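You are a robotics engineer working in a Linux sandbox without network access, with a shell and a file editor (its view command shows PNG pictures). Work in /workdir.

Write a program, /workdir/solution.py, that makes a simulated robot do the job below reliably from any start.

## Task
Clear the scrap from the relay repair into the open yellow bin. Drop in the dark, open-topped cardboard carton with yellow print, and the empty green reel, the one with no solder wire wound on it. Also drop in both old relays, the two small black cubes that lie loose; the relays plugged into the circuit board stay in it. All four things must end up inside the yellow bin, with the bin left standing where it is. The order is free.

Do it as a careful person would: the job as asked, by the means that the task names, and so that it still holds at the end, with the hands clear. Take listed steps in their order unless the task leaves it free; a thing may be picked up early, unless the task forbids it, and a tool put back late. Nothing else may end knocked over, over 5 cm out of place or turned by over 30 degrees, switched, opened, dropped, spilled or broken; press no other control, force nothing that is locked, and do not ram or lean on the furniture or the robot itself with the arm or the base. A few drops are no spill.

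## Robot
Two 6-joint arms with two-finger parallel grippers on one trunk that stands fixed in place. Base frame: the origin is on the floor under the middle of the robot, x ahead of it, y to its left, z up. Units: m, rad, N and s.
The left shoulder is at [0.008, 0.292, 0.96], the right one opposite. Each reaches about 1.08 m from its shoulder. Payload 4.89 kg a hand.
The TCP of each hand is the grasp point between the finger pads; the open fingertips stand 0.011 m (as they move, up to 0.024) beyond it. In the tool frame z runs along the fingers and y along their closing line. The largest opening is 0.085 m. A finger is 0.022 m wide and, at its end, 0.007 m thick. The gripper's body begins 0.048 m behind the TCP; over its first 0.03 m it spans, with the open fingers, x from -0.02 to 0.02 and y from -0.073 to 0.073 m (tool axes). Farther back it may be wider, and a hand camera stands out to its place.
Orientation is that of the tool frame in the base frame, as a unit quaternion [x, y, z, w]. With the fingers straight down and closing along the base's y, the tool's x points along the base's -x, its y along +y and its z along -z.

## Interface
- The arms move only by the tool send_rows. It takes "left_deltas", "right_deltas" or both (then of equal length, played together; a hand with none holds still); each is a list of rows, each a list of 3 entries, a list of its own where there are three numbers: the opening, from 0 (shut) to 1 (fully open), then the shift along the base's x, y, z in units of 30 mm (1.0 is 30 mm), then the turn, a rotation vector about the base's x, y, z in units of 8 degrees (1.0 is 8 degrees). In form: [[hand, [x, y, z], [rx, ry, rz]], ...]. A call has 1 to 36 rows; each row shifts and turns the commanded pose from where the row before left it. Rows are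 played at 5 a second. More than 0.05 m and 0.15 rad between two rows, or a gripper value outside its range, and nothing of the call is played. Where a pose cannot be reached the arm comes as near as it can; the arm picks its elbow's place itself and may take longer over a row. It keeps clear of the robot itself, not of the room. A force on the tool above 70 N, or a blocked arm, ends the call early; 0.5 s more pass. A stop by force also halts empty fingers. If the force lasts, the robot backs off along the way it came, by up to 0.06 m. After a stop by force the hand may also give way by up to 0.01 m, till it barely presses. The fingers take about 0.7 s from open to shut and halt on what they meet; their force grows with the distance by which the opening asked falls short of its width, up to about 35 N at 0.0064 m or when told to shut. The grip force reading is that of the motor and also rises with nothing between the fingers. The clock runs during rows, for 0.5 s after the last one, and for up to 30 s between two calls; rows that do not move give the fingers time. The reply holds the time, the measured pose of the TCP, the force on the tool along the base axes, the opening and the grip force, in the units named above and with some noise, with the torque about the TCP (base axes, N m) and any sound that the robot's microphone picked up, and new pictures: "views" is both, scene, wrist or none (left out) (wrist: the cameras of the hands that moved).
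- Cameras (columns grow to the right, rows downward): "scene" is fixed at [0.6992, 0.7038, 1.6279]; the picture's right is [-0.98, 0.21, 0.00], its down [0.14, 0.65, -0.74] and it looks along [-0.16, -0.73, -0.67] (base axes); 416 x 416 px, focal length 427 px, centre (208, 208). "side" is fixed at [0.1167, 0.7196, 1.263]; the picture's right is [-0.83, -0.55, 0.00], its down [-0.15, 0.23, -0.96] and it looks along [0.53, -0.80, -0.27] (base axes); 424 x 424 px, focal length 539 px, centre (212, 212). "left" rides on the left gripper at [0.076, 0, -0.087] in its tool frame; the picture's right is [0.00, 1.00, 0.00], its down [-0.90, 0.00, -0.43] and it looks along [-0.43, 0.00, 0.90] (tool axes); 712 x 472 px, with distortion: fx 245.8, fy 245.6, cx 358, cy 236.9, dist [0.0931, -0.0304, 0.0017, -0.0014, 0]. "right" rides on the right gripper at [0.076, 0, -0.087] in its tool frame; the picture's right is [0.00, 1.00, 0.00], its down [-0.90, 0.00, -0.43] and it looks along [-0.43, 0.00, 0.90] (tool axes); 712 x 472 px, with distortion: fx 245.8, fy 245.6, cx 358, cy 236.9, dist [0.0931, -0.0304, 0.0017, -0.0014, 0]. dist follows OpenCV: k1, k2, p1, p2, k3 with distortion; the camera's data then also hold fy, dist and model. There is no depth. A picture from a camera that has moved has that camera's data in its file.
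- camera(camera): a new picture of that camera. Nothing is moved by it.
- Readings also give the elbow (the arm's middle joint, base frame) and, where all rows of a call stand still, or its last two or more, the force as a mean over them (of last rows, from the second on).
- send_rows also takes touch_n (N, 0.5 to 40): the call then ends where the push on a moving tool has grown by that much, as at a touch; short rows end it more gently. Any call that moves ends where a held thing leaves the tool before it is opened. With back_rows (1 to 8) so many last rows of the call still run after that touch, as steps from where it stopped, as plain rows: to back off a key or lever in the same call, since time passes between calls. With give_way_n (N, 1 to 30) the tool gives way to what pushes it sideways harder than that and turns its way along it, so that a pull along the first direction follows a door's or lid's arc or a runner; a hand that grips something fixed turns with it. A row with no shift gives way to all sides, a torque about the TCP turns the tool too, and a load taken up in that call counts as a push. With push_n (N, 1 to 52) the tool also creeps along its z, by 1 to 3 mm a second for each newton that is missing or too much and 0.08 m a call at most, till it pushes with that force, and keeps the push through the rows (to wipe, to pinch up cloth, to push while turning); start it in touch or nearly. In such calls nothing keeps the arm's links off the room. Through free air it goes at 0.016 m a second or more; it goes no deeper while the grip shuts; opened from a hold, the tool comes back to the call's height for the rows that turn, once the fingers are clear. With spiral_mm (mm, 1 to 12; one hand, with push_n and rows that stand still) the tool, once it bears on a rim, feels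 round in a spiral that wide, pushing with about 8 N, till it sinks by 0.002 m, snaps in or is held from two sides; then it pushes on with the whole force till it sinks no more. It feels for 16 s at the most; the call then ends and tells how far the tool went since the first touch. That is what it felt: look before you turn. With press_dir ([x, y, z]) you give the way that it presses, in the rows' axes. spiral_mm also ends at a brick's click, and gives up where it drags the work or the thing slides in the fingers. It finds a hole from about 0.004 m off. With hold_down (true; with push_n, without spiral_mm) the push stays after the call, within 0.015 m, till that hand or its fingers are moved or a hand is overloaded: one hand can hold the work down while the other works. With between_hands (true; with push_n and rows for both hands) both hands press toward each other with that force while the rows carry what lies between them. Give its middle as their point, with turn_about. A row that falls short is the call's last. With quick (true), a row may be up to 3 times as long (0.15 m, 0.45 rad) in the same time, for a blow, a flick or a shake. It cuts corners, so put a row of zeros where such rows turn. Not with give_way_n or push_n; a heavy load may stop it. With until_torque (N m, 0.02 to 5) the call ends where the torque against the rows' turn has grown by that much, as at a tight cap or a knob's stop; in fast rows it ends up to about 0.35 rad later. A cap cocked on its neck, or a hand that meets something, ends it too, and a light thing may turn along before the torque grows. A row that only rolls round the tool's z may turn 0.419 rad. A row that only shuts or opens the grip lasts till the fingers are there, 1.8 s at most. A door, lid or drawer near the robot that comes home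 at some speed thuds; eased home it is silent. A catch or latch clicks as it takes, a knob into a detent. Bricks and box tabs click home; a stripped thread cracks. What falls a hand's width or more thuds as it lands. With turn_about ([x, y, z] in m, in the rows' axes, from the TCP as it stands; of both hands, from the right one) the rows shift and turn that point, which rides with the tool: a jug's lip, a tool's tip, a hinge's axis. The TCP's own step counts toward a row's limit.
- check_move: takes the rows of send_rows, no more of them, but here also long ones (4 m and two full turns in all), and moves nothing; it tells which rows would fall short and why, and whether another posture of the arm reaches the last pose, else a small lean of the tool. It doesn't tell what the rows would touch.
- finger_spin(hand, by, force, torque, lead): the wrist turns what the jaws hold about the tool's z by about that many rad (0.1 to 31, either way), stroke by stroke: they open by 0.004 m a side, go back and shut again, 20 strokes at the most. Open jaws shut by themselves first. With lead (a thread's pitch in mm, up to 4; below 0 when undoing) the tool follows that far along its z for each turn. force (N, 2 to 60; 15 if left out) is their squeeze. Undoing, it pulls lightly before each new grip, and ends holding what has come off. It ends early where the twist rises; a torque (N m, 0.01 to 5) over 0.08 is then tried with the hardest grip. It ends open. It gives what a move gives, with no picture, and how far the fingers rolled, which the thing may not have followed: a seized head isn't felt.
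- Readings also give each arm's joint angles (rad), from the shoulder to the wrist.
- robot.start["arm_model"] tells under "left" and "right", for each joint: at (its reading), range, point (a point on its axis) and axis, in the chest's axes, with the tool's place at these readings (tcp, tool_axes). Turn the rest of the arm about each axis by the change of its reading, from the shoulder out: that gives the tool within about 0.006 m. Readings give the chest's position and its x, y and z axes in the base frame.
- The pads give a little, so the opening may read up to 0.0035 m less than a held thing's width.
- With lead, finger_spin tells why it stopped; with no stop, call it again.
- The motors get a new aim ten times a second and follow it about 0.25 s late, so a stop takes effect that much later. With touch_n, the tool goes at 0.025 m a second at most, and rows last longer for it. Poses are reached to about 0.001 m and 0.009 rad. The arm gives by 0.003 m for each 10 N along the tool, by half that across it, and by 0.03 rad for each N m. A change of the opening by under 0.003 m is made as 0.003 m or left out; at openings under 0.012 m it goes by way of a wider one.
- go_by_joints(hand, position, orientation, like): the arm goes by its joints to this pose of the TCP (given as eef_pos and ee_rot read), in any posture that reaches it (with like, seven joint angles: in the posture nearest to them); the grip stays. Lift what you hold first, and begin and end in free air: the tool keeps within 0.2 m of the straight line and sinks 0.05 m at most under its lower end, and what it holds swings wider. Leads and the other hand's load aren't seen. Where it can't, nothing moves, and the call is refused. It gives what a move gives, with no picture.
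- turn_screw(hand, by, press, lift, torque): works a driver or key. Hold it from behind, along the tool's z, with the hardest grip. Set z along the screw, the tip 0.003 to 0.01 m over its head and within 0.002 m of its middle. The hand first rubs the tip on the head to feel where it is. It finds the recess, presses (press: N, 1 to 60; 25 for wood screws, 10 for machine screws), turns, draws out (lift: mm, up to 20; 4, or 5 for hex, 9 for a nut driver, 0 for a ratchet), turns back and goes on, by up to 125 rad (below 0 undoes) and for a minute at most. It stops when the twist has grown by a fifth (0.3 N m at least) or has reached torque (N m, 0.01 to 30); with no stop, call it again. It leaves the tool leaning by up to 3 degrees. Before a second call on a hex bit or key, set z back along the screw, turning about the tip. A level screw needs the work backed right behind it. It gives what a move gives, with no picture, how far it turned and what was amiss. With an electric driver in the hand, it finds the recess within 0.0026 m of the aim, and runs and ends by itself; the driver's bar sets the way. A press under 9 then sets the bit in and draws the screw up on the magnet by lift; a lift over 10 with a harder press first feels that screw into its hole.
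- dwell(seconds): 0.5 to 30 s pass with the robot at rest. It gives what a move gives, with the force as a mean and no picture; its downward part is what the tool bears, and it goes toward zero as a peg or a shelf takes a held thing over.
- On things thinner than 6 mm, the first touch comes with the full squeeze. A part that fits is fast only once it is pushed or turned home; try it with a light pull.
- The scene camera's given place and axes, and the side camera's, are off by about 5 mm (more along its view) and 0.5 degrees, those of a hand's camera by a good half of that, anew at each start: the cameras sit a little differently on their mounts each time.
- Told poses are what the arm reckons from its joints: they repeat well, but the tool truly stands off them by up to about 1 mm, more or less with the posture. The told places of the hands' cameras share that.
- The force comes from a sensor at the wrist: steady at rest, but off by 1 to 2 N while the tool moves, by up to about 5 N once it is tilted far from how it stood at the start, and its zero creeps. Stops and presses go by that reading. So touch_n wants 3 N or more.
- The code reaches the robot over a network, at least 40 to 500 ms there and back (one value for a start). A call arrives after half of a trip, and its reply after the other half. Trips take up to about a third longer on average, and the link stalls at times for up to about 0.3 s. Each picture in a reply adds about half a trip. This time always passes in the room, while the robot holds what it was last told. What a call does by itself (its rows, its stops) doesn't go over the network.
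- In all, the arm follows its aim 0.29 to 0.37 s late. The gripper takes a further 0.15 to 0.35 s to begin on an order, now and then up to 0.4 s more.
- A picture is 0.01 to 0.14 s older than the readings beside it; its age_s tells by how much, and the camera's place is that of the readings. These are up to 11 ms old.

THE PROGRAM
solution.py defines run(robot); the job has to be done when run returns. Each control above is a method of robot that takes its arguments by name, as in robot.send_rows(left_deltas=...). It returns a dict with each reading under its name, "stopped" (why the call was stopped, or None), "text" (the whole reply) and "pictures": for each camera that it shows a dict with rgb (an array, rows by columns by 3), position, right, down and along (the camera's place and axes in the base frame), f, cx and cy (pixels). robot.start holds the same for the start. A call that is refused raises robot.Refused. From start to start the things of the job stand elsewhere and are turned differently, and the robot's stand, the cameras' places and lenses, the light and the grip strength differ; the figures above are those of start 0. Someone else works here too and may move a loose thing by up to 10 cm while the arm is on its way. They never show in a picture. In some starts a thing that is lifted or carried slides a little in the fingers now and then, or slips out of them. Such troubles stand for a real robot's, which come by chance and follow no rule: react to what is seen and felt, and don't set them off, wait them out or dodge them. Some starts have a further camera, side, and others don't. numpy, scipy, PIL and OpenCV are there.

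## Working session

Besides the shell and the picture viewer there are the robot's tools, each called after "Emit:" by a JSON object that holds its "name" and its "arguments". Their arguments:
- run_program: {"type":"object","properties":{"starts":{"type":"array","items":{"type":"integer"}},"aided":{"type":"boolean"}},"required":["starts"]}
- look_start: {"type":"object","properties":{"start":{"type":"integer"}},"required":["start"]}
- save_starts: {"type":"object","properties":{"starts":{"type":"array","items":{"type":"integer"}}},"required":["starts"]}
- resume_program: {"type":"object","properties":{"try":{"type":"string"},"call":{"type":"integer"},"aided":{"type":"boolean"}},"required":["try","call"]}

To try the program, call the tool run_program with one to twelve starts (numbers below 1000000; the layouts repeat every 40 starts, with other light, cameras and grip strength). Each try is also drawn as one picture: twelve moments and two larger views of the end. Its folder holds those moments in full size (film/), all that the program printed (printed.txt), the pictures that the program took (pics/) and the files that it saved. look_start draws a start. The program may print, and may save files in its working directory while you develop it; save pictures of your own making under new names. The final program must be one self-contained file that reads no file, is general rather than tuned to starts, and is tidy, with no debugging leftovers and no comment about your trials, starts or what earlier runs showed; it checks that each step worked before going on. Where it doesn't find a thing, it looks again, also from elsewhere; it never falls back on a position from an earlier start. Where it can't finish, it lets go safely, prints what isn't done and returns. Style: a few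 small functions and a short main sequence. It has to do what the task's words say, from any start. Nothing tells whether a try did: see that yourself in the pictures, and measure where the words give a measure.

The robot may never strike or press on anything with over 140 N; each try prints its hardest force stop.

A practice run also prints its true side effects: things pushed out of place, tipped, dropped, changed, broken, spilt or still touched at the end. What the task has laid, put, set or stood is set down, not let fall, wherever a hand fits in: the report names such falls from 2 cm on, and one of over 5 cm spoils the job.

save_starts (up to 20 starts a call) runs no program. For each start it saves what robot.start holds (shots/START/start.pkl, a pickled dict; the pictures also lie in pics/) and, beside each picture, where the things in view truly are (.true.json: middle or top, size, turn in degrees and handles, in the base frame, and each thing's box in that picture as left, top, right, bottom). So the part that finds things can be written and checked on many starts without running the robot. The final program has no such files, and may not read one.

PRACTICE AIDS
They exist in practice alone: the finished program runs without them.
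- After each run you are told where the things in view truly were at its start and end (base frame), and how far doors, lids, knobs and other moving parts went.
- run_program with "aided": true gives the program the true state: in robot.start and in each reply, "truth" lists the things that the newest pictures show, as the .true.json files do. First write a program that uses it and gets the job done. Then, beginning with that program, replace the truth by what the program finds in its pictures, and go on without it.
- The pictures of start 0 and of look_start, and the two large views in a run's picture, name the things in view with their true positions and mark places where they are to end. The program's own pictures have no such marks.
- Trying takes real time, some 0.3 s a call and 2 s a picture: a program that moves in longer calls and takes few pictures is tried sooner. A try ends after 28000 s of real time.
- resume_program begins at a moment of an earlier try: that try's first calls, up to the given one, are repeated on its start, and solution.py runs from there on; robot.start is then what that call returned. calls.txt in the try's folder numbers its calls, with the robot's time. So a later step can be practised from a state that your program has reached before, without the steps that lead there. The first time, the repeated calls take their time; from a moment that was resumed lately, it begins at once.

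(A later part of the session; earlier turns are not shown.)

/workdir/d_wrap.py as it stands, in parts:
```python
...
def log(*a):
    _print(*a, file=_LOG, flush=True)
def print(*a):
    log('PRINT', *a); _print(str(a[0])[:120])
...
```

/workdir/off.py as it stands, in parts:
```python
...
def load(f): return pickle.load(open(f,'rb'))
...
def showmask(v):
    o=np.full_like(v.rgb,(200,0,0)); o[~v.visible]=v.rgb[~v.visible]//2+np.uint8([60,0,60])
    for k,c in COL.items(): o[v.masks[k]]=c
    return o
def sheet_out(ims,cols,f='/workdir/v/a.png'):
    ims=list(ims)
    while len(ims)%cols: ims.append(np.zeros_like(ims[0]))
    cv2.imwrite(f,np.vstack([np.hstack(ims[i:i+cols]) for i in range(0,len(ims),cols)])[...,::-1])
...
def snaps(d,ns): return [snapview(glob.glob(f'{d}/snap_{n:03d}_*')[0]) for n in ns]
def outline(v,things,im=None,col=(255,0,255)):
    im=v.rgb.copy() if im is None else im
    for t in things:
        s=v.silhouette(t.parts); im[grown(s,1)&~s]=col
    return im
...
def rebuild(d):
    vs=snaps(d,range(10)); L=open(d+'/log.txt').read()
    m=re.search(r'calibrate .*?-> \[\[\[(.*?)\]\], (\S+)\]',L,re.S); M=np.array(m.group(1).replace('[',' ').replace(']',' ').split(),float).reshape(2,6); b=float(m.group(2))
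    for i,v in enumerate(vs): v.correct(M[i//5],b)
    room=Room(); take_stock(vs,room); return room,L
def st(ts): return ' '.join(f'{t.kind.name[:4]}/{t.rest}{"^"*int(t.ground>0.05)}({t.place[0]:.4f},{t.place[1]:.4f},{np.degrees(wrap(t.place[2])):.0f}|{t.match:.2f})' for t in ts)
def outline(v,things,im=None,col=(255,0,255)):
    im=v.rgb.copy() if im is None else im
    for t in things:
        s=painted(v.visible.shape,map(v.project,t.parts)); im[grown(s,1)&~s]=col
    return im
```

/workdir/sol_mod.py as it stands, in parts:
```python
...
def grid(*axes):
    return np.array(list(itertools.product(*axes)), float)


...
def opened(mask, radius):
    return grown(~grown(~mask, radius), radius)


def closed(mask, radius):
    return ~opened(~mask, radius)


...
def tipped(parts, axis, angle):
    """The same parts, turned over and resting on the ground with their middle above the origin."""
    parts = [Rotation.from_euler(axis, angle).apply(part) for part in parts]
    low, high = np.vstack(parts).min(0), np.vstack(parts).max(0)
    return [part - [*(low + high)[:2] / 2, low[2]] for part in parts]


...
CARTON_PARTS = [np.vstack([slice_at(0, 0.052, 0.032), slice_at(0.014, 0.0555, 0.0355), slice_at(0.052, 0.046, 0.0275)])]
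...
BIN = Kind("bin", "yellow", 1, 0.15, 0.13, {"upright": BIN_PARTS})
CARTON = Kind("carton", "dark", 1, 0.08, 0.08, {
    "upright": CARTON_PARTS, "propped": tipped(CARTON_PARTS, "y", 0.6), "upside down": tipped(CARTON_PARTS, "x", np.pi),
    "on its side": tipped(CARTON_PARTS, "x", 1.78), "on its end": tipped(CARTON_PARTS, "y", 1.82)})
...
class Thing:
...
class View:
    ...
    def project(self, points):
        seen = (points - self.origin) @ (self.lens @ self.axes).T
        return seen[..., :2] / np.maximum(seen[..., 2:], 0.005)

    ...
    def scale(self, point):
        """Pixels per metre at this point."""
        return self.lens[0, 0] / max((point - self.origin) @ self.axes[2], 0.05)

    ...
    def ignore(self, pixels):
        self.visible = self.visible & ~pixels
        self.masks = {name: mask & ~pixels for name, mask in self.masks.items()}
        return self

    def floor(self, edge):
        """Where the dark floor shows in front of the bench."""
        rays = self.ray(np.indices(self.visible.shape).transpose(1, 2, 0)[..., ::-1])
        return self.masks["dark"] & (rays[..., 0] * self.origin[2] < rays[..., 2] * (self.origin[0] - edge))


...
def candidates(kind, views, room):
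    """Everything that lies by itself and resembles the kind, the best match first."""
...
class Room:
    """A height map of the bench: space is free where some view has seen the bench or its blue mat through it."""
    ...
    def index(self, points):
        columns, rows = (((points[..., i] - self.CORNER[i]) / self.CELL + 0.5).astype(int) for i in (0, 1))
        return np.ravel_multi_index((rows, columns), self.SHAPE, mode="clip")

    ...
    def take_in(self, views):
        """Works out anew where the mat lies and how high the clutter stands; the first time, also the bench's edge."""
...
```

Emit:
{"name": "run_program", "arguments": {"starts": [212,205,240,241,243,246,249,254]}}

```text
start 212: the program ran to its end; ended at 355 s after 169 calls; force stops 0; side effects: none; picture: runs/018_start212/film.png
truly, at the start (base frame, m): box of wood screws middle [0.681, -0.303, 0.876], turned -1.0 degrees; scrap parts bin middle [0.662, 0.261, 0.9], turned 1.0 degrees; empty reel middle [0.503, 0.089, 0.862], turned -87.0 degrees; old relay middle [0.794, -0.004, 0.861], turned 15.0 degrees; old relay middle [0.816, -0.002, 0.861], turned -135.0 degrees
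truly, at the end (base frame, m): box of wood screws middle [0.66, 0.314, 0.879], turned 92.0 degrees; scrap parts bin middle [0.662, 0.286, 0.9], turned 2.0 degrees; empty reel middle [0.503, 0.089, 0.862], turned -87.0 degrees; old relay middle [0.794, -0.004, 0.861], turned 15.0 degrees; old relay middle [0.816, -0.002, 0.861], turned -135.0 degrees
truly, parts that move: test key slides from 0 (shut) to 2 (open) mm: -0 at the start, -0 to -0 on the way, -0 at the end; meter dial turns from 0 (shut) to 120 (open) degrees: 0 at the start, 0 to 0 on the way, 0 at the end; volt dial turns from 0 (shut) to 270 (open) degrees: 0 at the start, 0 to 0 on the way, 0 at the end; black tweezers leg turns from 0 (shut) to 2 (open) degrees: -0 at the start, -0 to -0 on the way, -0 at the end; key ring turns from -70 (shut) to 70 (open) degrees: -0 at the start, -0 to -0 on the way, -0 at the end; station power key slides from 0 (shut) to 2 (open) mm: -0 at the start, -0 to -0 on the way, -0 at the end; heat dial turns from 0 (shut) to 270 (open) degrees: 108 at the start, 108 to 108 on the way, 108 at the end; cover flap turns from 0 (shut) to 110 (open) degrees: -0 at the start, -0 to -0 on the way, -0 at the end
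Setback: injected carton.
Setback: injected carton.
All four things are in the bin.

start 205: the program ran to its end; ended at 751 s after 381 calls; force stops 0; side effects: none; picture: runs/018_start205/film.png
truly, at the start (base frame, m): box of wood screws middle [0.568, -0.334, 0.876], turned 67.0 degrees; scrap parts bin middle [0.645, 0.126, 0.9], turned 131.0 degrees; empty reel middle [0.594, -0.068, 0.862], turned 52.0 degrees; old relay middle [0.844, -0.004, 0.861], turned 15.0 degrees; old relay middle [0.866, -0.002, 0.861], turned -135.0 degrees; red test clip middle [0.812, -0.228, 0.858], turned -90.0 degrees
truly, at the end (base frame, m): box of wood screws middle [0.717, 0.075, 0.894], turned 46.0 degrees; scrap parts bin middle [0.636, 0.134, 0.9], turned 136.0 degrees; empty reel middle [0.594, -0.068, 0.862], turned 52.0 degrees; old relay middle [0.844, -0.004, 0.861], turned 15.0 degrees; old relay middle [0.866, -0.002, 0.861], turned -135.0 degrees
truly, parts that move: test key slides from 0 (shut) to 2 (open) mm: -0 at the start, -0 to -0 on the way, -0 at the end; meter dial turns from 0 (shut) to 120 (open) degrees: 0 at the start, 0 to 0 on the way, 0 at the end; black tweezers leg turns from 0 (shut) to 2 (open) degrees: -0 at the start, -0 to -0 on the way, -0 at the end; cover flap turns from 0 (shut) to 110 (open) degrees: -0 at the start, -0 to -0 on the way, -0 at the end; key ring turns from -70 (shut) to 70 (open) degrees: -0 at the start, -0 to -0 on the way, -0 at the end
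Setback: injected carton.
Setback: the carton no longer lies where it was seen.
Setback: the carton no longer lies where it was seen.
Setback: the carton no longer lies where it was seen.
Setback: the carton no longer lies where it was seen.
Setback: the carton no longer lies where it was seen.
Setback: the carton no longer lies where it was seen.
Setback: the carton no longer lies where it was seen.
Setback: injected carton.
Setback: the fingers met something on their way to the carton.
Not done, not seen in the bin: carton.

start 240: the program ran to its end; ended at 838 s after 430 calls; force stops 0; side effects: none; picture: runs/018_start240/film.png
truly, at the start (base frame, m): box of wood screws middle [0.701, -0.47, 0.876], turned 173.0 degrees; scrap parts bin middle [0.625, 0.296, 0.9], turned 122.0 degrees; empty reel middle [0.742, -0.186, 0.862], turned -34.0 degrees; old relay middle [0.844, -0.004, 0.861], turned 15.0 degrees; old relay middle [0.866, -0.002, 0.861], turned -135.0 degrees
truly, at the end (base frame, m): box of wood screws middle [0.658, 0.188, 0.886], turned -141.0 degrees; scrap parts bin middle [0.624, 0.297, 0.9], turned 122.0 degrees; empty reel middle [0.742, -0.186, 0.862], turned -34.0 degrees; old relay middle [0.844, -0.004, 0.861], turned 15.0 degrees; old relay middle [0.866, -0.002, 0.861], turned -135.0 degrees
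truly, parts that move: test key slides from 0 (shut) to 2 (open) mm: -0 at the start, -0 to -0 on the way, -0 at the end; meter dial turns from 0 (shut) to 120 (open) degrees: 0 at the start, 0 to 0 on the way, 0 at the end; black tweezers leg turns from 0 (shut) to 2 (open) degrees: -0 at the start, -0 to -0 on the way, -0 at the end; cover flap turns from 0 (shut) to 110 (open) degrees: -0 at the start, -0 to -0 on the way, -0 at the end; key ring turns from -70 (shut) to 70 (open) degrees: -0 at the start, -0 to -0 on the way, -0 at the end
Setback: injected carton.
Setback: the carton no longer lies where it was seen.
Setback: the fingers met something on their way to the carton.
Setback: the fingers met something on their way to the carton.
Setback: the carton no longer lies where it was seen.
Setback: the carton no longer lies where it was seen.
Setback: the carton no longer lies where it was seen.
Setback: the carton no longer lies where it was seen.
Setback: the carton no longer lies where it was seen.
Setback: the carton no longer lies where it was seen.
Not done, not seen in the bin: carton.

start 241: the program ran to its end; ended at 163 s after 72 calls; force stops 0; side effects: none; picture: runs/018_start241/film.png
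truly, at the start (base frame, m): box of wood screws middle [0.511, -0.206, 0.876], turned -56.0 degrees; scrap parts bin middle [0.534, 0.304, 0.9], turned -160.0 degrees; empty reel middle [0.553, 0.059, 0.862], turned -66.0 degrees; old relay middle [0.794, -0.054, 0.861], turned 15.0 degrees; old relay middle [0.816, -0.052, 0.861], turned -135.0 degrees; red test clip middle [0.762, -0.278, 0.858], turned -90.0 degrees
truly, at the end (base frame, m): box of wood screws middle [0.553, 0.312, 0.908], turned 104.0 degrees; scrap parts bin middle [0.535, 0.305, 0.9], turned -160.0 degrees; empty reel middle [0.553, 0.059, 0.862], turned -66.0 degrees; old relay middle [0.794, -0.054, 0.861], turned 15.0 degrees; old relay middle [0.816, -0.052, 0.861], turned -135.0 degrees
truly, parts that move: test key slides from 0 (shut) to 2 (open) mm: -0 at the start, -0 to -0 on the way, -0 at the end; meter dial turns from 0 (shut) to 120 (open) degrees: 0 at the start, 0 to 0 on the way, 0 at the end; volt dial turns from 0 (shut) to 270 (open) degrees: 0 at the start, 0 to 0 on the way, 0 at the end; key ring turns from -70 (shut) to 70 (open) degrees: -0 at the start, -0 to -0 on the way, -0 at the end; black tweezers leg turns from 0 (shut) to 2 (open) degrees: -0 at the start, -0 to -0 on the way, -0 at the end; cover flap turns from 0 (shut) to 110 (open) degrees: -0 at the start, -0 to -0 on the way, -0 at the end; preheater power key slides from 0 (shut) to 2 (open) mm: -0 at the start, -0 to -0 on the way, -0 at the end; station power key slides from 0 (shut) to 2 (open) mm: -0 at the start, -0 to -0 on the way, -0 at the end
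Setback: injected carton.
All four things are in the bin.

start 243: the program ran to its end; ended at 346 s after 169 calls; force stops 0; side effects: none; picture: runs/018_start243/film.png
truly, at the start (base frame, m): box of wood screws middle [0.769, -0.402, 0.876], turned -82.0 degrees; scrap parts bin middle [0.657, 0.18, 0.9], turned 2.0 degrees; empty reel middle [0.769, 0.177, 0.862], turned -173.0 degrees; old relay middle [0.894, 0.046, 0.861], turned 15.0 degrees; old relay middle [0.916, 0.048, 0.861], turned -135.0 degrees
truly, at the end (base frame, m): box of wood screws middle [0.662, 0.21, 0.879], turned -84.0 degrees; scrap parts bin middle [0.663, 0.194, 0.9], turned 8.0 degrees; empty reel middle [0.769, 0.177, 0.862], turned -173.0 degrees; old relay middle [0.894, 0.046, 0.861], turned 15.0 degrees; old relay middle [0.916, 0.048, 0.861], turned -135.0 degrees
truly, parts that move: test key slides from 0 (shut) to 2 (open) mm: -0 at the start, -0 to -0 on the way, -0 at the end; cover flap turns from 0 (shut) to 110 (open) degrees: -0 at the start, -0 to -0 on the way, -0 at the end; meter dial turns from 0 (shut) to 120 (open) degrees: 0 at the start, 0 to 0 on the way, 0 at the end; key ring turns from -70 (shut) to 70 (open) degrees: -0 at the start, -0 to -0 on the way, -0 at the end
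Setback: injected carton.
Setback: injected carton.
All four things are in the bin.

start 246: the program ran to its end; ended at 227 s after 103 calls; force stops 0; side effects: none; picture: runs/018_start246/film.png
truly, at the start (base frame, m): box of wood screws middle [0.76, -0.008, 0.876], turned -174.0 degrees; scrap parts bin middle [0.641, 0.404, 0.9], turned -73.0 degrees; empty reel middle [0.692, 0.154, 0.862], turned -111.0 degrees; old relay middle [0.894, 0.047, 0.861], turned 15.0 degrees; old relay middle [0.916, 0.049, 0.861], turned -135.0 degrees
truly, at the end (base frame, m): box of wood screws middle [0.654, 0.397, 0.889], turned -165.0 degrees; scrap parts bin middle [0.641, 0.405, 0.9], turned -73.0 degrees; empty reel middle [0.692, 0.154, 0.862], turned -111.0 degrees; old relay middle [0.894, 0.047, 0.861], turned 15.0 degrees; old relay middle [0.916, 0.049, 0.861], turned -135.0 degrees
truly, parts that move: test key slides from 0 (shut) to 2 (open) mm: -0 at the start, -0 to -0 on the way, -0 at the end; cover flap turns from 0 (shut) to 110 (open) degrees: -0 at the start, -0 to -0 on the way, -0 at the end; key ring turns from -70 (shut) to 70 (open) degrees: -0 at the start, -0 to -0 on the way, -0 at the end; preheater power key slides from 0 (shut) to 2 (open) mm: -0 at the start, -0 to -0 on the way, -0 at the end
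Setback: the carton no longer lies where it was seen.
Setback: injected carton.
All four things are in the bin.

start 249: the program ran to its end; ended at 779 s after 414 calls; force stops 0; side effects: none; picture: runs/018_start249/film.png
truly, at the start (base frame, m): box of wood screws middle [0.572, -0.234, 0.876], turned -118.0 degrees; scrap parts bin middle [0.587, 0.444, 0.9], turned 86.0 degrees; empty reel middle [0.494, -0.009, 0.862], turned -123.0 degrees; old relay middle [0.794, 0.047, 0.861], turned 15.0 degrees; old relay middle [0.816, 0.049, 0.861], turned -135.0 degrees; red test clip middle [0.762, -0.178, 0.858], turned -90.0 degrees; test key middle [0.834, -0.302, 0.878], slid to -0.0 (shut 0.0, open 0.002); old toothbrush middle [0.85, -0.106, 0.861], turned -118.0 degrees; red meter lead middle [0.783, -0.365, 0.853]; relay tester middle [0.85, -0.275, 0.868], turned -90.0 degrees
truly, at the end (base frame, m): box of wood screws middle [0.565, 0.434, 0.909], turned 146.0 degrees; scrap parts bin middle [0.588, 0.445, 0.9], turned 87.0 degrees; empty reel middle [0.494, -0.009, 0.862], turned -123.0 degrees; old relay middle [0.794, 0.047, 0.861], turned 15.0 degrees; old relay middle [0.816, 0.049, 0.861], turned -135.0 degrees
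truly, parts that move: test key slides from 0 (shut) to 2 (open) mm: -0 at the start, -0 to -0 on the way, -0 at the end; meter dial turns from 0 (shut) to 120 (open) degrees: 0 at the start, 0 to 0 on the way, 0 at the end; volt dial turns from 0 (shut) to 270 (open) degrees: 0 at the start, 0 to 0 on the way, 0 at the end; black tweezers leg turns from 0 (shut) to 2 (open) degrees: -0 at the start, -0 to -0 on the way, -0 at the end; spray button slides from 0 (shut) to 3 (open) mm: -0 at the start, -0 to -0 on the way, -0 at the end; key ring turns from -70 (shut) to 70 (open) degrees: -0 at the start, -0 to -0 on the way, -0 at the end; cover flap turns from 0 (shut) to 110 (open) degrees: -0 at the start, -0 to -0 on the way, -0 at the end; station power key slides from 0 (shut) to 2 (open) mm: -0 at the start, -0 to -0 on the way, -0 at the end
Setback: injected carton.
Setback: the fingers met something on their way to the carton.
Setback: the fingers met something on their way to the carton.
Setback: the fingers met something on their way to the carton.
Setback: injected carton.
Setback: the fingers met something on their way to the carton.
Setback: the fingers met something on their way to the carton.
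Setback: the fingers met something on their way to the carton.
Setback: the fingers met something on their way to the carton.
All four things are in the bin.

start 254: the program ran to its end; ended at 459 s after 208 calls; force stops 0; side effects: none; picture: runs/018_start254/film.png
truly, at the start (base frame, m): box of wood screws middle [0.583, -0.024, 0.876], turned 49.0 degrees; scrap parts bin middle [0.648, 0.31, 0.9], turned -10.0 degrees; empty reel middle [0.583, 0.161, 0.862], turned -55.0 degrees; old relay middle [0.794, 0.046, 0.861], turned 15.0 degrees; old relay middle [0.816, 0.048, 0.861], turned -135.0 degrees
truly, at the end (base frame, m): box of wood screws middle [0.652, 0.322, 0.881], turned -100.0 degrees; scrap parts bin middle [0.648, 0.31, 0.9], turned -10.0 degrees; empty reel middle [0.583, 0.161, 0.862], turned -55.0 degrees; old relay middle [0.794, 0.046, 0.861], turned 15.0 degrees; old relay middle [0.816, 0.048, 0.861], turned -135.0 degrees
truly, parts that move: test key slides from 0 (shut) to 2 (open) mm: -0 at the start, -0 to -0 on the way, -0 at the end; meter dial turns from 0 (shut) to 120 (open) degrees: 0 at the start, 0 to 0 on the way, 0 at the end; volt dial turns from 0 (shut) to 270 (open) degrees: 0 at the start, 0 to 0 on the way, 0 at the end; black tweezers leg turns from 0 (shut) to 2 (open) degrees: -0 at the start, -0 to -0 on the way, -0 at the end; spray button slides from 0 (shut) to 3 (open) mm: -0 at the start, -0 to -0 on the way, -0 at the end; key ring turns from -70 (shut) to 70 (open) degrees: -0 at the start, -0 to -0 on the way, -0 at the end; cover flap turns from 0 (shut) to 110 (open) degrees: -0 at the start, -0 to -0 on the way, -0 at the end; station power key slides from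 0 (shut) to 2 (open) mm: -0 at the start, -0 to -0 on the way, -0 at the end
Setback: injected carton.
Setback: the left arm did not arrive: stopped in row 6 (left hand): the held thing left the tool; the commanded pose is 
All four things are in the bin.
```

```bash
cd /workdir && for s in 205 240 249; do echo == $s; awk '/INJECT/{f=1} f' runs/018_start$s/log.txt | grep -E "INJECT|examine|hover|STOP|best_plan" | sed -e 's/best_plan.*Grasp\[/G /' -e 's/examine.*-> /ex /' -e 's/stopped in.*//' -e 's/carton\///g' | cut -c1-130 | head -22; done; grep "look v" runs/018_start205/log.txt | sed -n 16,24p | cut -c1-70
```

```text
== 205
INJECT drop carton at [0.685 0.03  0.172] bin-local [-0.036 -0.098]
ex [upright(0.7018,0.0471,42|0.83)] 2.4s
G left upright(0.7018,0.0471,42|0.83) [ 0.738  0.08   0.052 -0.833  0.163  0.148] c0.001], into_bin] 2.4s
  hover [upright(0.7018,0.0471,42|0.83)] -> [upright(0.7210,0.0151,31|0.79)] shift 37.3
ex [upright(0.7011,0.0475,45|0.84)] 2.1s
G left upright(0.7011,0.0475,45|0.84) [ 0.667  0.013  0.052 -0.785 -0.156 -0.156] c0.009], into_bin] 2.0s
  hover [upright(0.7011,0.0475,45|0.84)] -> [upright(0.7283,0.0315,52|0.72)] shift 31.6
ex [upright(0.7015,0.0471,44|0.84)] 2.2s
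G left upright(0.7015,0.0471,44|0.84) [ 0.737  0.081  0.052 -0.809  0.159  0.152] c0.025], into_bin] 2.6s
  hover [upright(0.7015,0.0471,44|0.84)] -> [upright(0.7207,0.0151,32|0.78)] shift 37.3
ex [upright(0.7002,0.0477,45|0.84)] 2.5s
G left upright(0.7002,0.0477,45|0.84) [ 0.734  0.082  0.052 -0.785  0.156  0.156] c0.025], into_bin] 2.6s
  hover [upright(0.7002,0.0477,45|0.84)] -> [upright(0.7242,0.0157,34|0.77)] shift 40.0
ex [upright(0.7009,0.0473,45|0.84)] 2.7s
G left upright(0.7009,0.0473,45|0.84) [ 0.735  0.082  0.052 -0.785  0.156  0.156] c0.001], into_bin] 2.6s
  hover [upright(0.7009,0.0473,45|0.84)] -> [upright(0.7217,0.0121,34|0.79)] shift 40.9
ex [upright(0.7014,0.0474,45|0.84)] 2.4s
G left upright(0.7014,0.0474,45|0.84) [ 0.736  0.082  0.052 -0.785  0.156  0.156] c0.001], into_bin] 2.7s
  hover [upright(0.7014,0.0474,45|0.84)] -> [upright(0.7222,0.0154,34|0.77)] shift 38.2
ex [upright(0.7019,0.0474,45|0.84)] 2.6s
G right upright(0.7019,0.0474,45|0.84) [ 0.736  0.082  0.052 -0.785  0.156  0.156] c0.009], into_bin] 2.0s
  hover [upright(0.7019,0.0474,45|0.84)] -> [upright(0.7211,0.0122,34|0.78)] shift 40.1
== 240
INJECT drop carton at [0.611 0.192 0.179] bin-local [-0.066 -0.081]
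ex [] 3.2s
ex [propped(0.6538,0.1972,38|0.74)] 2.4s
G right propped(0.6538,0.1972,38|0.74) [ 0.634  0.222  0.075  0.655 -0.122  0.159] c0.041], into_bin] 2.0s
  hover [propped(0.6538,0.1972,38|0.74)] -> [propped(0.6378,0.2164,38|0.63)] shift 25.0
ex [propped(0.6506,0.1993,44|0.73)] 2.5s
G right propped(0.6506,0.1993,44|0.73) [0.626 0.22  0.076 0.761 0.007 0.283] c0.037], into_bin] 1.4s
  hover [propped(0.6506,0.1993,44|0.73)] -> [propped(0.6458,0.1993,44|0.69)] shift 4.8
  send right 12 {'touch_n': 5} [0.626 0.22  0.096 0.764 0.003 0.282] w 0.0349 F [-1.1, -0.3, 1.4] STOP 
ex [propped(0.6546,0.1956,28|0.73)] 2.6s
G left propped(0.6546,0.1956,28|0.73) [ 0.672  0.172  0.076  0.496 -0.081 -0.271] c0.050], into_bin] 1.9s
  hover [propped(0.6546,0.1956,28|0.73)] -> [propped(0.6546,0.2036,33|0.73)] shift 8.0
  send left 11 {'touch_n': 5} [ 0.672  0.171  0.097  0.496 -0.082 -0.271] w 0.0349 F [-0.7, 0.1, 1.9] STOP 
ex [propped(0.6529,0.1967,39|0.73)] 2.8s
G left propped(0.6529,0.1967,39|0.73) [ 0.67   0.17   0.076  0.675  0.281 -0.031] c0.042], into_bin] 1.8s
  hover [propped(0.6529,0.1967,39|0.73)] -> [propped(0.6449,0.1887,39|0.76)] shift 11.3
ex [propped(0.6524,0.1979,39|0.73)] 2.6s
G right propped(0.6524,0.1979,39|0.73) [ 0.632  0.223  0.075  0.684 -0.126  0.155] c0.041], into_bin] 1.9s
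  hover [propped(0.6524,0.1979,39|0.73)] -> [propped(0.6364,0.2139,39|0.64)] shift 22.6
ex [propped(0.6516,0.1980,43|0.73)] 2.9s
G right propped(0.6516,0.1980,43|0.73) [ 0.63   0.221  0.075  0.752 -0.137  0.146] c0.041], into_bin] 2.0s
  hover [propped(0.6516,0.1980,43|0.73)] -> [propped(0.6324,0.2172,48|0.64)] shift 27.2
== 249
INJECT drop carton at [0.582 0.35  0.173] bin-local [-0.001 -0.093]
ex [upright(0.6110,0.3376,-96|0.72)] 3.0s
G left upright(0.6110,0.3376,-96|0.72) [ 0.606  0.289  0.052 -0.111 -0.024 -0.219] c0.000], into_bin] 2.5s
  hover [upright(0.6110,0.3376,-96|0.72)] -> [upright(0.6078,0.3328,-89|0.80)] shift 5.8
  send left 11 {'touch_n': 5} [ 0.605  0.289  0.095 -0.109 -0.028 -0.215] w 0.0394 F [-0.5, -0.5, 1.7] STOP 
ex [propped(0.6276,0.3324,9|0.75)] 3.8s
G left propped(0.6276,0.3324,9|0.75) [ 0.632  0.304  0.075  0.152  0.03  -0.198] c0.036], into_bin] 1.9s
  hover [propped(0.6276,0.3324,9|0.75)] -> [propped(0.6276,0.3324,9|0.71)] shift 0.0
  send left 11 {'touch_n': 5} [ 0.632  0.305  0.095  0.157  0.024 -0.201] w 0.0347 F [1.3, -0.8, 1.0] STOP 
ex [propped(0.6262,0.3309,-155|0.75)] 2.7s
G left propped(0.6262,0.3309,-155|0.75) [ 0.638  0.305  0.075  0.433  0.084 -0.182] c0.050], into_bin] 1.8s
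  hover [propped(0.6262,0.3309,-155|0.75)] -> [propped(0.6262,0.3357,-155|0.72)] shift 4.8
  send left 11 {'touch_n': 5} [ 0.639  0.304  0.096  0.436  0.086 -0.184] w 0.0354 F [0.9, -1.0, 0.7] STOP 
ex [on its side(0.6262,0.3258,15|0.75)] 1.9s
G right on its side(0.6262,0.3258,15|0.75) [0.622 0.319 0.063 0.263 0.092 0.229] c0.131], into_bin] 0.7s
  hover [on its side(0.6262,0.3258,15|0.75)] -> [on its side(0.6262,0.3306,15|0.66)] shift 4.8
INJECT drop carton at [0.631 0.338 0.197] bin-local [ 0.048 -0.102]
ex [on its end(0.5924,0.3060,152|0.72)] 3.9s
G left on its end(0.5924,0.3060,152|0.72) [ 0.592  0.306  0.091 -0.496  0.     0.   ] c0.001], into_bin] 1.3s
  hover [on its end(0.5924,0.3060,152|0.72)] -> [on its end(0.5924,0.3060,158|0.73)] shift 0.0
  send left 12 {'touch_n': 5} [ 0.593  0.305  0.115 -0.501 -0.004 -0.001] w 0.0853 F [1.1, -0.6, 1.3] STOP 
ex [on its end(0.5929,0.3051,152|0.72)] 1.8s
  look v15 left [ 0.697  0.127  0.236  1.159 -0.002 -0.001] t 136.1
  look v16 left [0.696 0.127 0.235 0.269 0.    0.   ] t 140.2
  look v17 left [ 0.697  0.127  0.236 -0.743 -0.002  0.001] t 144.6
  look v18 left [ 0.697  0.127  0.236 -1.639 -0.001 -0.001] t 148.8
  look v19 left [ 0.685  0.029  0.236  1.024 -0.     0.004] t 160.2
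  look v20 left [ 0.685  0.03   0.236  0.13  -0.006 -0.002] t 164.4
  look v21 left [ 0.684  0.029  0.236 -0.88  -0.003 -0.001] t 168.7
  look v22 left [ 0.685  0.03   0.236 -1.773 -0.002 -0.001] t 172.8
  look v23 left [ 0.738  0.08   0.107 -0.833  0.165  0.144] t 184.1
```

```bash
cd /workdir && cat > q4.py <<'E'
from off import *
ims=[]
for s in (205,240,249):
    d=f'runs/018_start{s}'; L=open(d+'/log.txt').read(); L=L[L.index('INJECT'):]
    ns=[int(x) for x in re.findall(r'look v(\d+)',L)][4:8]
    for v in snaps(d,ns): ims.append(v.rgb[20:330,190:540].copy())
sheet_out(ims,4)
E
python q4.py
```

```text
(no output)
```

View /workdir/v/a.png

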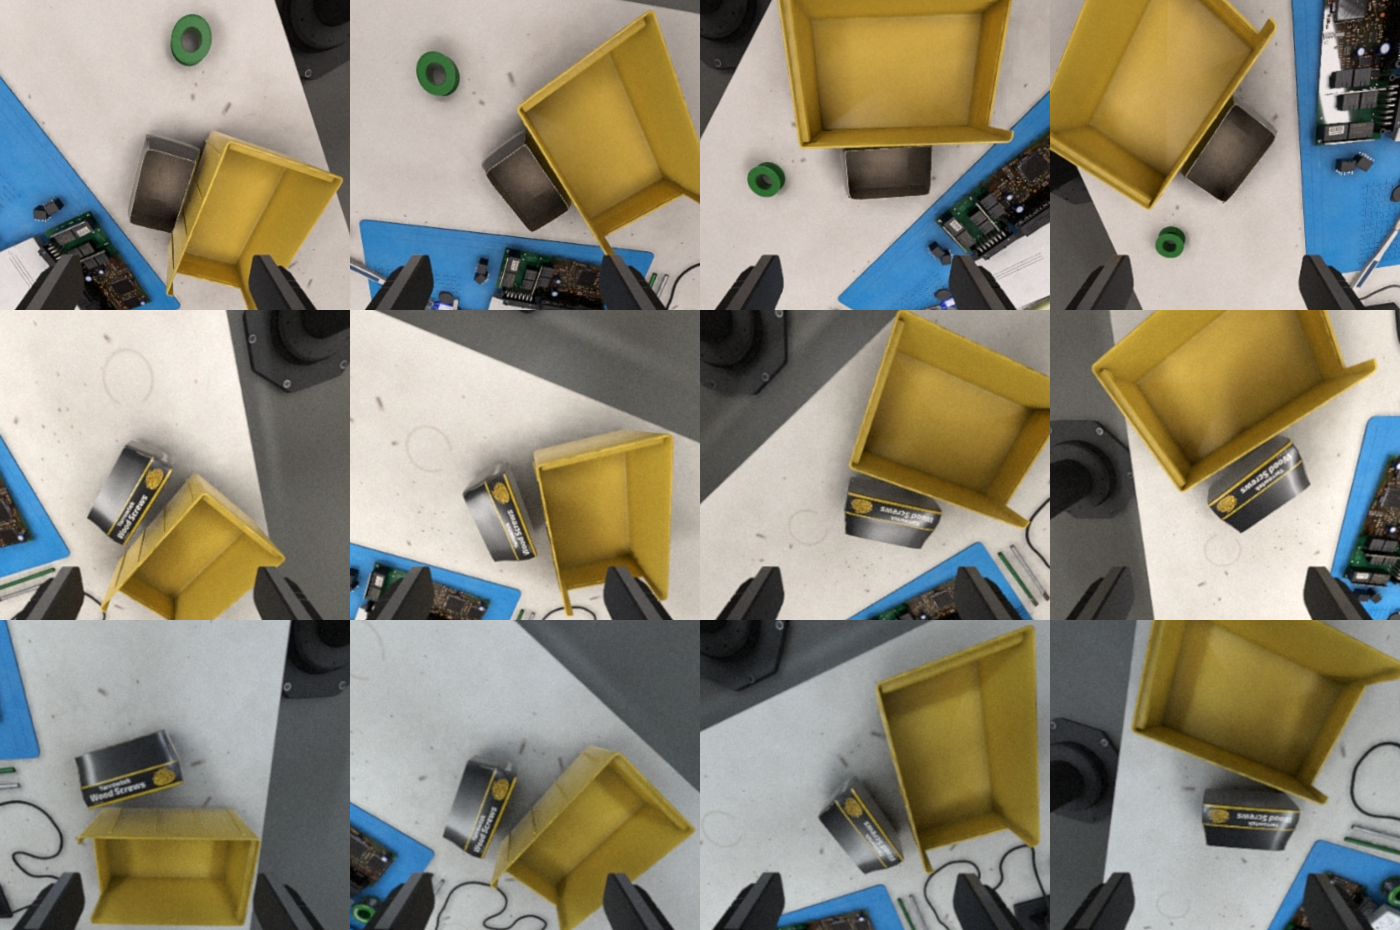

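```bash
cd /workdir && cat > q4.py <<'E'
from off import *
ims=[]
for s in (205,240,249):
    d=f'runs/018_start{s}'; L=open(d+'/log.txt').read(); L=L[L.index('INJECT'):]
    ns=[int(x) for x in re.findall(r'look v(\d+)',L)][4:9]
    if s==205: ns=ns[:2]+ns[4:]; v=snaps(d,ns[-1:])[0]; print(ns)
    else: ns=ns[:4]
    for v in snaps(d,ns): ims.append(showmask(v)[20:330,190:540].copy())
    if s==205: ims.append(v.rgb[20:330,190:540].copy())
sheet_out(ims,4)
E
python q4.py
```

```text
[19, 20, 23]
```

View /workdir/v/a.png

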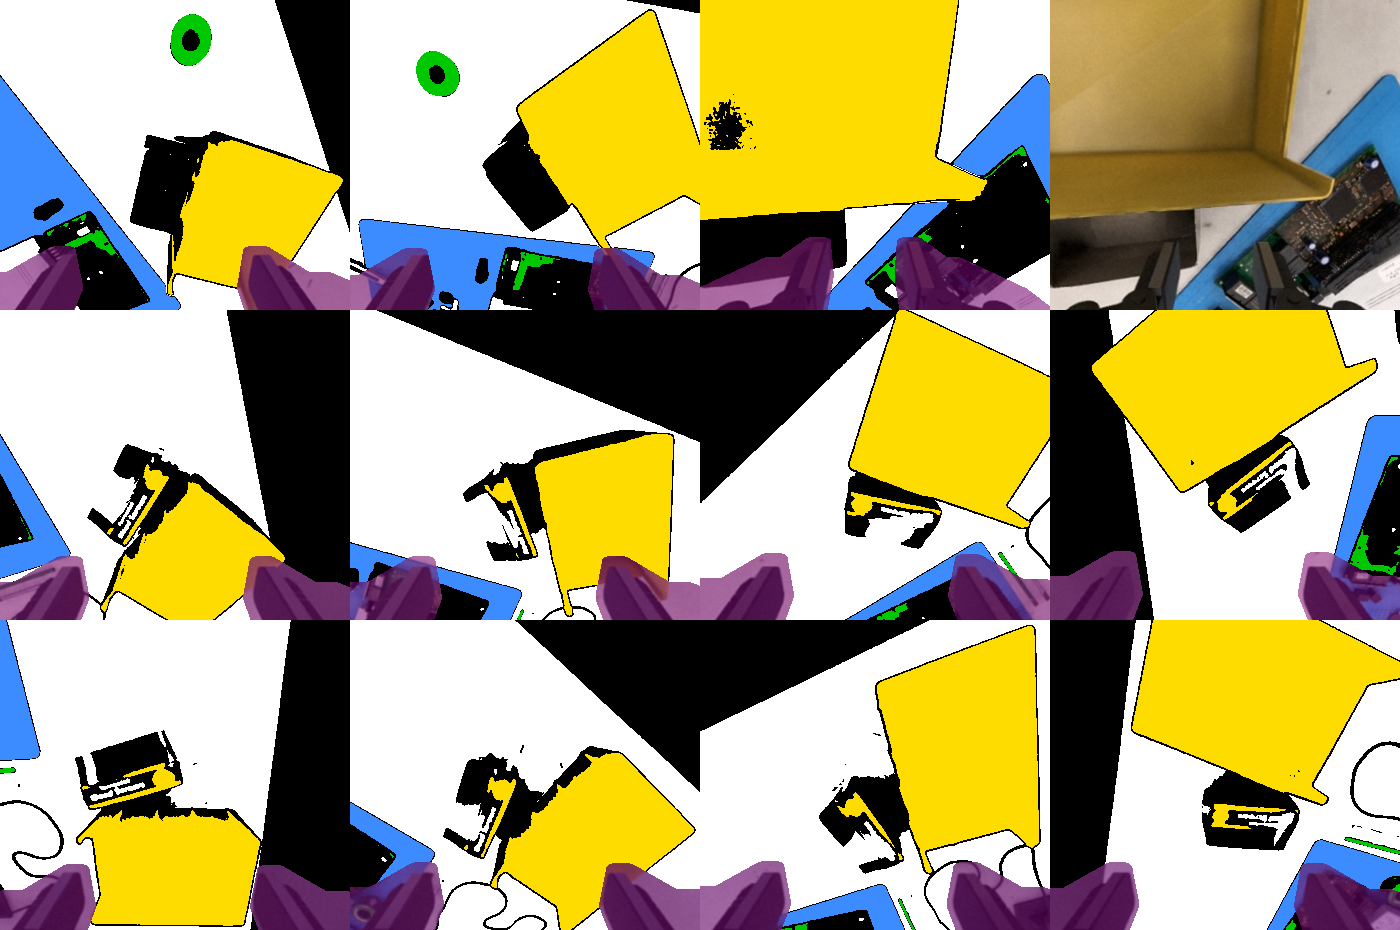

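```bash
cd /workdir && cat > mkset.py <<'E'
from off import *
S_=[]
for d in sorted(glob.glob('runs/01[678]_start*'))+['runs/013_start205']:
    L=open(d+'/log.txt').read()
    parts=L.split('INJECT drop carton')[1:]
    if not parts: continue
    room,_=rebuild(d); room.settled.add(CARTON)
    for k,p in enumerate(parts):
        m=re.findall(r'candidates \[carton, \[(v[^\]]*)\], \] -> .*\n(examine)?',p)
        sets=[[int(x) for x in re.findall(r'\d+',a)] for a,e in m]
        if len(sets)<2 or not m[1][1]: 
            ns=sets[0]; tag='in'
        else: ns=sets[1] if len(sets[1])==4 else sets[0]+sets[1]; tag='out'
        w=snaps(d,ns); room.take_in(w)
        b=candidates(BIN,w,room)
        r=copy.copy(room); r.free=None; r.clutter=room.clutter.copy()
        if b and b[0].match>0.8: r.bin=b[0]
        r.bin=(r.bin.place); r.loose=r.leads=r.settled=None
        S_.append((d,k,tag,ns,r.__dict__))
pickle.dump(S_,open('v/set.pkl','wb')); print([(s[0][5:],s[1],s[2]) for s in S_])
E
python mkset.py
cat > ev.py <<'E'
from off import *
ims=[]
for d,k,tag,ns,rd in load('v/set.pkl'):
    room=Room(); room.__dict__.update(rd); room.bin=Thing(BIN,'upright',rd['bin']); room.settled={CARTON}; room.loose=[]
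    w=snaps(d,ns)
    for v in w: v.ignore(v.floor(room.edge+0.004))
    c=candidates(CARTON,w,room); print(d[5:],k,tag,st(c[:2]))
    if tag=='out':
      for v in (w[0],w[3]):
        im=outline(v,c[:1]); p=v.project(c[0].middle).astype(int) if c else np.array([358,200])
        p=np.clip(p,[90,90],[620,380]); ims.append(im[p[1]-90:p[1]+90,p[0]-90:p[0]+90].copy())
sheet_out(ims,8)
E
python ev.py
```

```text
[('016_start208', 0, 'out'), ('016_start210', 0, 'out'), ('016_start212', 0, 'out'), ('016_start213', 0, 'in'), ('017_start210', 0, 'in'), ('017_start210', 1, 'in'), ('018_start205', 0, 'out'), ('018_start205', 1, 'out'), ('018_start212', 0, 'out'), ('018_start212', 1, 'in'), ('018_start240', 0, 'out'), ('018_start241', 0, 'in'), ('018_start243', 0, 'out'), ('018_start243', 1, 'in'), ('018_start246', 0, 'in'), ('018_start249', 0, 'out'), ('018_start249', 1, 'in'), ('018_start254', 0, 'in'), ('013_start205', 0, 'out')]
016_start208 0 out cart/upright^(0.6933,0.0665,86|0.91) cart/on its end(0.9482,-0.3535,179|0.55)
016_start210 0 out cart/on its end(0.7199,0.1275,-46|0.84)
016_start212 0 out cart/propped(0.6382,0.1343,-93|0.91)
016_start213 0 in cart/propped(0.5611,0.3455,45|0.86)
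017_start210 0 in cart/on its side(0.6442,0.1195,-25|0.90)
017_start210 1 in cart/upright(0.6194,0.1186,-29|0.89)
018_start205 0 out cart/upright(0.7018,0.0471,42|0.83)
018_start205 1 out cart/on its side(0.7163,0.0776,46|0.80)
018_start212 0 out cart/upright(0.6411,0.1252,-122|0.86)
018_start212 1 in cart/upright(0.6345,0.0638,70|0.94)
018_start240 0 out cart/on its side(0.6434,0.1990,-116|0.65)
018_start241 0 in cart/on its end(0.5555,0.3122,103|0.86)
018_start243 0 out cart/propped(0.6693,0.0302,-79|0.86)
018_start243 1 in cart/upright(0.7234,0.0393,93|0.80)
018_start246 0 in cart/on its side(0.6543,0.4041,13|0.76)
018_start249 0 out cart/upright(0.6110,0.3376,-96|0.72)
018_start249 1 in cart/upright(0.5901,0.2699,96|0.71)
018_start254 0 in cart/upside down(0.6587,0.0524,76|0.91)
013_start205 0 out cart/upright^(0.6449,0.0546,45|0.91)
```

```bash
cd /workdir && cat > ev.py <<'E'
from off import *
import os
R=int(os.environ.get('R',1)); V=float(os.environ.get('V',9)); DW=float(os.environ.get('DW',0.4))
class P2(Patch):
    def __init__(self, view, kind, point):
        corners = view.project(point + grid(*[[-kind.span, kind.span]] * 2, [-0.5 * kind.size, 0.5 * kind.size]))
        corners = corners.clip(-30, np.add(view.visible.shape[::-1], 30))
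        self.view, self.corner, self.zoom = view, corners.min(0), self.SHAPE / np.ptp(corners, axis=0).clip(1)
        warp = np.c_[np.diag(self.zoom), -self.zoom * self.corner]
        doubt = view.masks["yellow"]|view.masks["dark"]
        own, visible, doubt = (cv2.warpAffine(mask.view(np.uint8), warp, self.SHAPE) > 0
                               for mask in (view.masks["dark"]&(view.value<V), view.visible, doubt))
        self.own = binary_fill_holes(closed(opened(own,int(os.environ.get('O',0))), R))
        self.weight = visible * np.where(doubt & ~self.own, DW, 1)
        self.worth = self.weight.mean() ** 3 * (1 - self.own.mean()) * view.scale(point)
S.Patch=P2
def value(rgb,visible):
    image = cv2.GaussianBlur(rgb.astype(np.float32), (0, 0), 0.6) + 2
    lowest = image.min(2)
    image /= np.median(image[visible & (lowest >= np.percentile(lowest[visible], 80))], axis=0)
    value, tint = image.max(2), np.ptp(image, axis=2) / image.max(2)
    pale = (visible & (tint < 0.12) & (value > 0.68)).astype(np.float32)
    light, share = (cv2.blur(cv2.blur(layer, (61, 61)), (61, 61)) for layer in (value * pale, pale))
    image /= ((light + 0.02) / (share + 0.02))[..., None]
    return image.max(2)
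ims=[]
for d,k,tag,ns,rd in load('v/set.pkl'):
    room=Room(); room.__dict__.update(rd); room.bin=Thing(BIN,'upright',rd['bin']); room.settled={CARTON}; room.loose=[]
    w=snaps(d,ns)
    for v in w: v.value=value(v.rgb,v.visible); v.ignore(v.floor(room.edge+0.004))
    c=candidates(CARTON,w,room); print(d[5:],k,st(c[:1])[5:])
    for v in (w[0],w[3 if len(w)>3 else 1]):
        im=outline(v,c[:1]); p=v.project(c[0].middle).astype(int) if c else np.array([358,200])
        p=np.clip(p,[90,90],[620,380]); ims.append(im[p[1]-88:p[1]+88,p[0]-88:p[0]+88].copy())
sheet_out(ims,8,os.environ.get('F','/workdir/v/a.png'))
E
(R=5 V=0.53 python ev.py > v/e1.txt &  R=5 V=9 F=v/b.png python ev.py > v/e2.txt; wait); paste v/e1.txt <(cut -d' ' -f3- v/e2.txt) | column -t -s$'\t'
```

```text
bash: column: command not found
```

View /workdir/v/a.png

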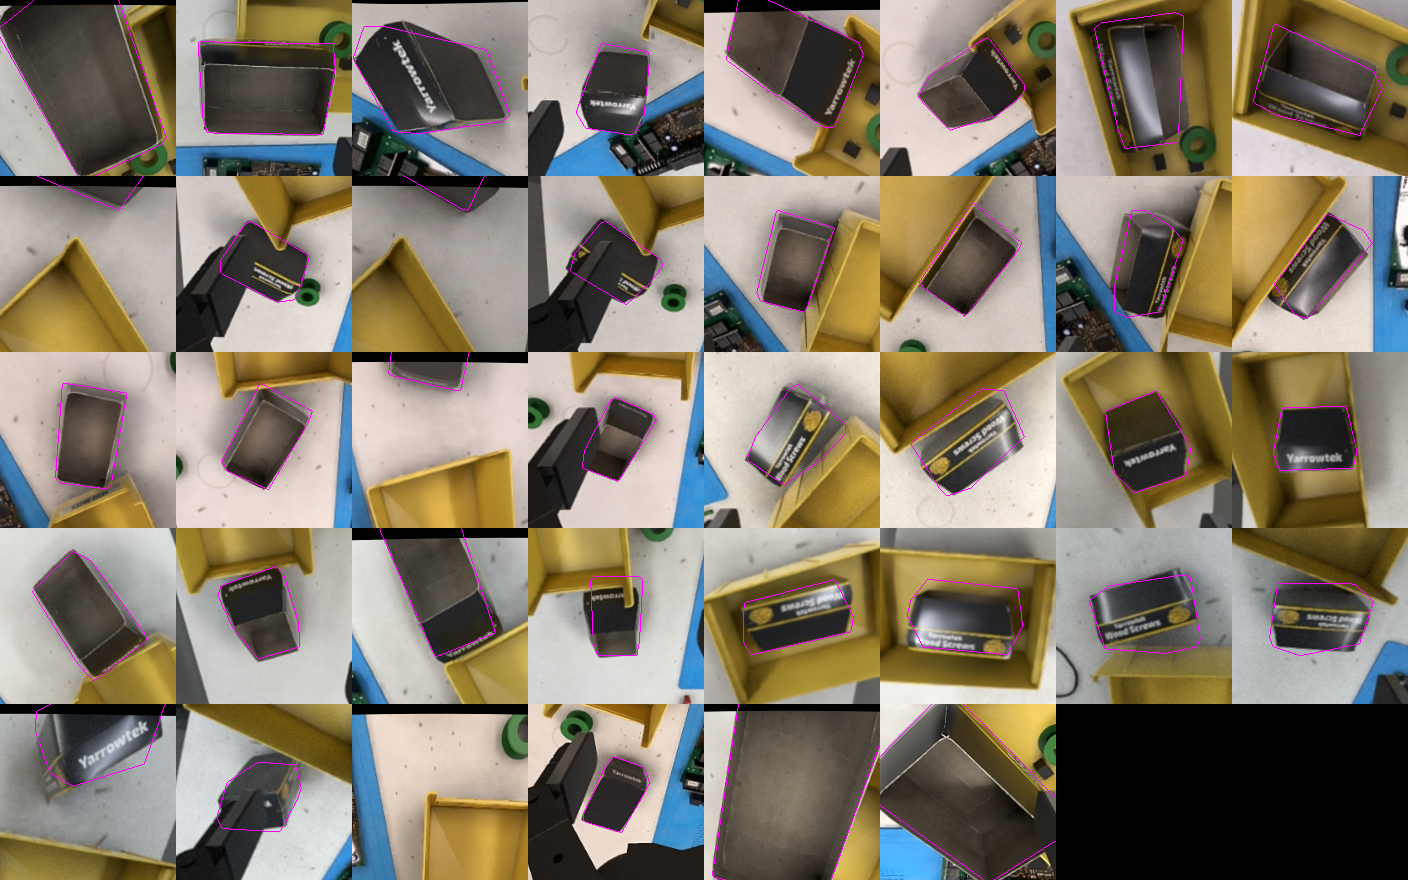

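```bash
cd /workdir && (R=5 V=0.45 F=v/c.png python ev.py > v/e3.txt & R=8 V=0.45 DW=0.2 F=v/d.png python ev.py > v/e4.txt; wait); paste v/e1.txt <(cut -d' ' -f3- v/e2.txt) <(cut -d' ' -f3- v/e3.txt) <(cut -d' ' -f3- v/e4.txt) | sed -e 's/on its //g' -e 's/_start/ /' -e 's/0\.\([0-9]\{3\}\)[0-9]/\1/g'
```

```text
016 208 0 upright^(693,067,-92|0.88)	upright^(693,067,85|0.83)	upright^(692,067,-94|0.88)	upright^(692,067,86|0.88)
016 210 0 end(719,127,-46|0.85)	end(721,127,-45|0.84)	end(719,127,-46|0.84)	end(721,125,-46|0.85)
016 212 0 propped(639,134,-91|0.86)	propped(638,135,-93|0.81)	propped(639,135,-91|0.84)	propped(637,136,-94|0.84)
016 213 0 propped(562,344,45|0.84)	upright^(562,347,-122|0.73)	propped(564,342,46|0.89)	propped(563,342,45|0.84)
017 210 0 side(644,119,-25|0.92)	side(644,122,-25|0.87)	upright(646,113,-23|0.93)	side(644,119,-25|0.93)
017 210 1 upright(620,117,150|0.91)	side(619,127,-31|0.84)	upright(620,117,150|0.93)	upright(620,117,150|0.93)
018 205 0 upright(701,047,42|0.86)	upright(701,047,42|0.78)	upright(701,047,42|0.80)	upright(701,048,44|0.88)
018 205 1 side(720,079,-135|0.80)	side(715,076,44|0.73)	side(718,079,-138|0.76)	side(720,080,-138|0.81)
018 212 0 upright(642,125,-121|0.88)	side(639,129,59|0.82)	upright(641,124,-124|0.83)	side(641,128,56|0.84)
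018 212 1 upright(633,064,68|0.91)	upright(634,063,70|0.94)	upright(633,063,70|0.81)	upright(633,063,70|0.90)
018 240 0 propped(653,196,31|0.67)	propped(649,194,-137|0.73)	side(647,196,-124|0.61)	propped(653,197,30|0.68)
018 241 0 end(555,313,104|0.90)	end(556,314,96|0.82)	end(556,312,104|0.87)	end(555,312,103|0.93)
018 243 0 propped(669,030,-79|0.87)	propped(669,029,-79|0.85)	propped(669,029,-79|0.86)	propped(669,029,-79|0.88)
018 243 1 upright(723,040,91|0.81)	propped(719,051,-81|0.86)	propped(719,049,-81|0.84)	propped(719,049,-81|0.87)
018 246 0 side(656,404,15|0.76)	side(653,403,14|0.84)	side(658,405,14|0.74)	side(659,405,14|0.80)
018 249 0 propped(627,332,7|0.74)	propped(626,339,-3|0.73)	side(626,327,14|0.72)	upright(632,332,20|0.77)
018 249 1 end(588,292,111|0.69)	end(588,296,-70|0.75)	end(583,287,-22|0.68)	end(586,293,103|0.72)
018 254 0 upside down(658,050,76|0.92)	upside down(657,050,76|0.90)	upside down(658,050,76|0.93)	upside down(658,050,76|0.94)
013 205 0 upright^(644,054,45|0.92)	upright^(644,054,45|0.86)	upright^(644,054,45|0.92)	upright^(644,054,45|0.90)
```

```bash
cd /workdir && python - <<'E'
s=open('ev.py').read()
s=s.replace("ims=[]\n","ims=[]\nT=float(os.environ.get('T',0))\nif T: CARTON.rests['on its side']=tipped(CARTON_PARTS,'x',T); CARTON.rests['on its end']=tipped(CARTON_PARTS,'y',T)\n")
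open('ev.py','w').write(s)
E
(R=5 V=0.53 T=1.571 python ev.py > v/e3.txt & R=5 V=0.53 T=1.35 F=v/d.png python ev.py > v/e4.txt; wait); paste v/e1.txt <(cut -d' ' -f3- v/e3.txt) <(cut -d' ' -f3- v/e4.txt) | sed -e 's/on its //g' -e 's/_start/ /' -e 's/0\.\([0-9]\{3\}\)[0-9]/\1/g' | grep -E "side|end"
```

```text
016 210 0 end(719,127,-46|0.85)		end(713,133,147|0.82)
017 210 0 side(644,119,-25|0.92)		upright(646,112,157|0.92)
018 205 1 side(720,079,-135|0.80)		side(717,076,44|0.84)
018 241 0 end(555,313,104|0.90)		end(555,313,-67|0.84)
018 246 0 side(656,404,15|0.76)		side(653,406,-166|0.78)
018 249 1 end(588,292,111|0.69)		end(589,295,-71|0.70)
018 254 0 upside down(658,050,76|0.92)		upright(661,045,75|0.92)Traceback (most recent call last):
  File "/workdir/ev.py", line 4, in <module>
    class P2(Patch):
             ^^^^^
NameError: name 'Patch' is not defined
```

```bash
cd /workdir && cat > q4.py <<'E'
from off import *
d='runs/018_start240'; L=open(d+'/log.txt').read()
m=re.findall(r'candidates \[carton, \[(v[^\]]*)\], \] -> .*\nexamine',L); ns=[int(x) for x in re.findall(r'\d+',m[-1])]
w=snaps(d,ns); ims=[]
for T in (1.571,1.78):
    CARTON.rests['x']=tipped(CARTON_PARTS,'x',T)
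    for v in w:
        t=Thing(CARTON,'x',np.array([0.658,0.188,np.radians(-141+180)])); p=v.project(t.middle).astype(int)
        big=cv2.resize(v.rgb[p[1]-80:p[1]+80,p[0]-80:p[0]+80],None,fx=2.2,fy=2.2,interpolation=cv2.INTER_CUBIC)
        P=(v.project(t.parts[0])-(p-80)+0.5)*2.2
        for i in range(3):
            q=P[4*i:4*i+4][[0,1,3,2]]; cv2.polylines(big,[q.astype(np.int32)],True,[(255,0,0),(255,0,255),(0,255,255)][i],1)
        ims.append(big)
sheet_out(ims,4)
E
python q4.py
```

```text
(no output)
```

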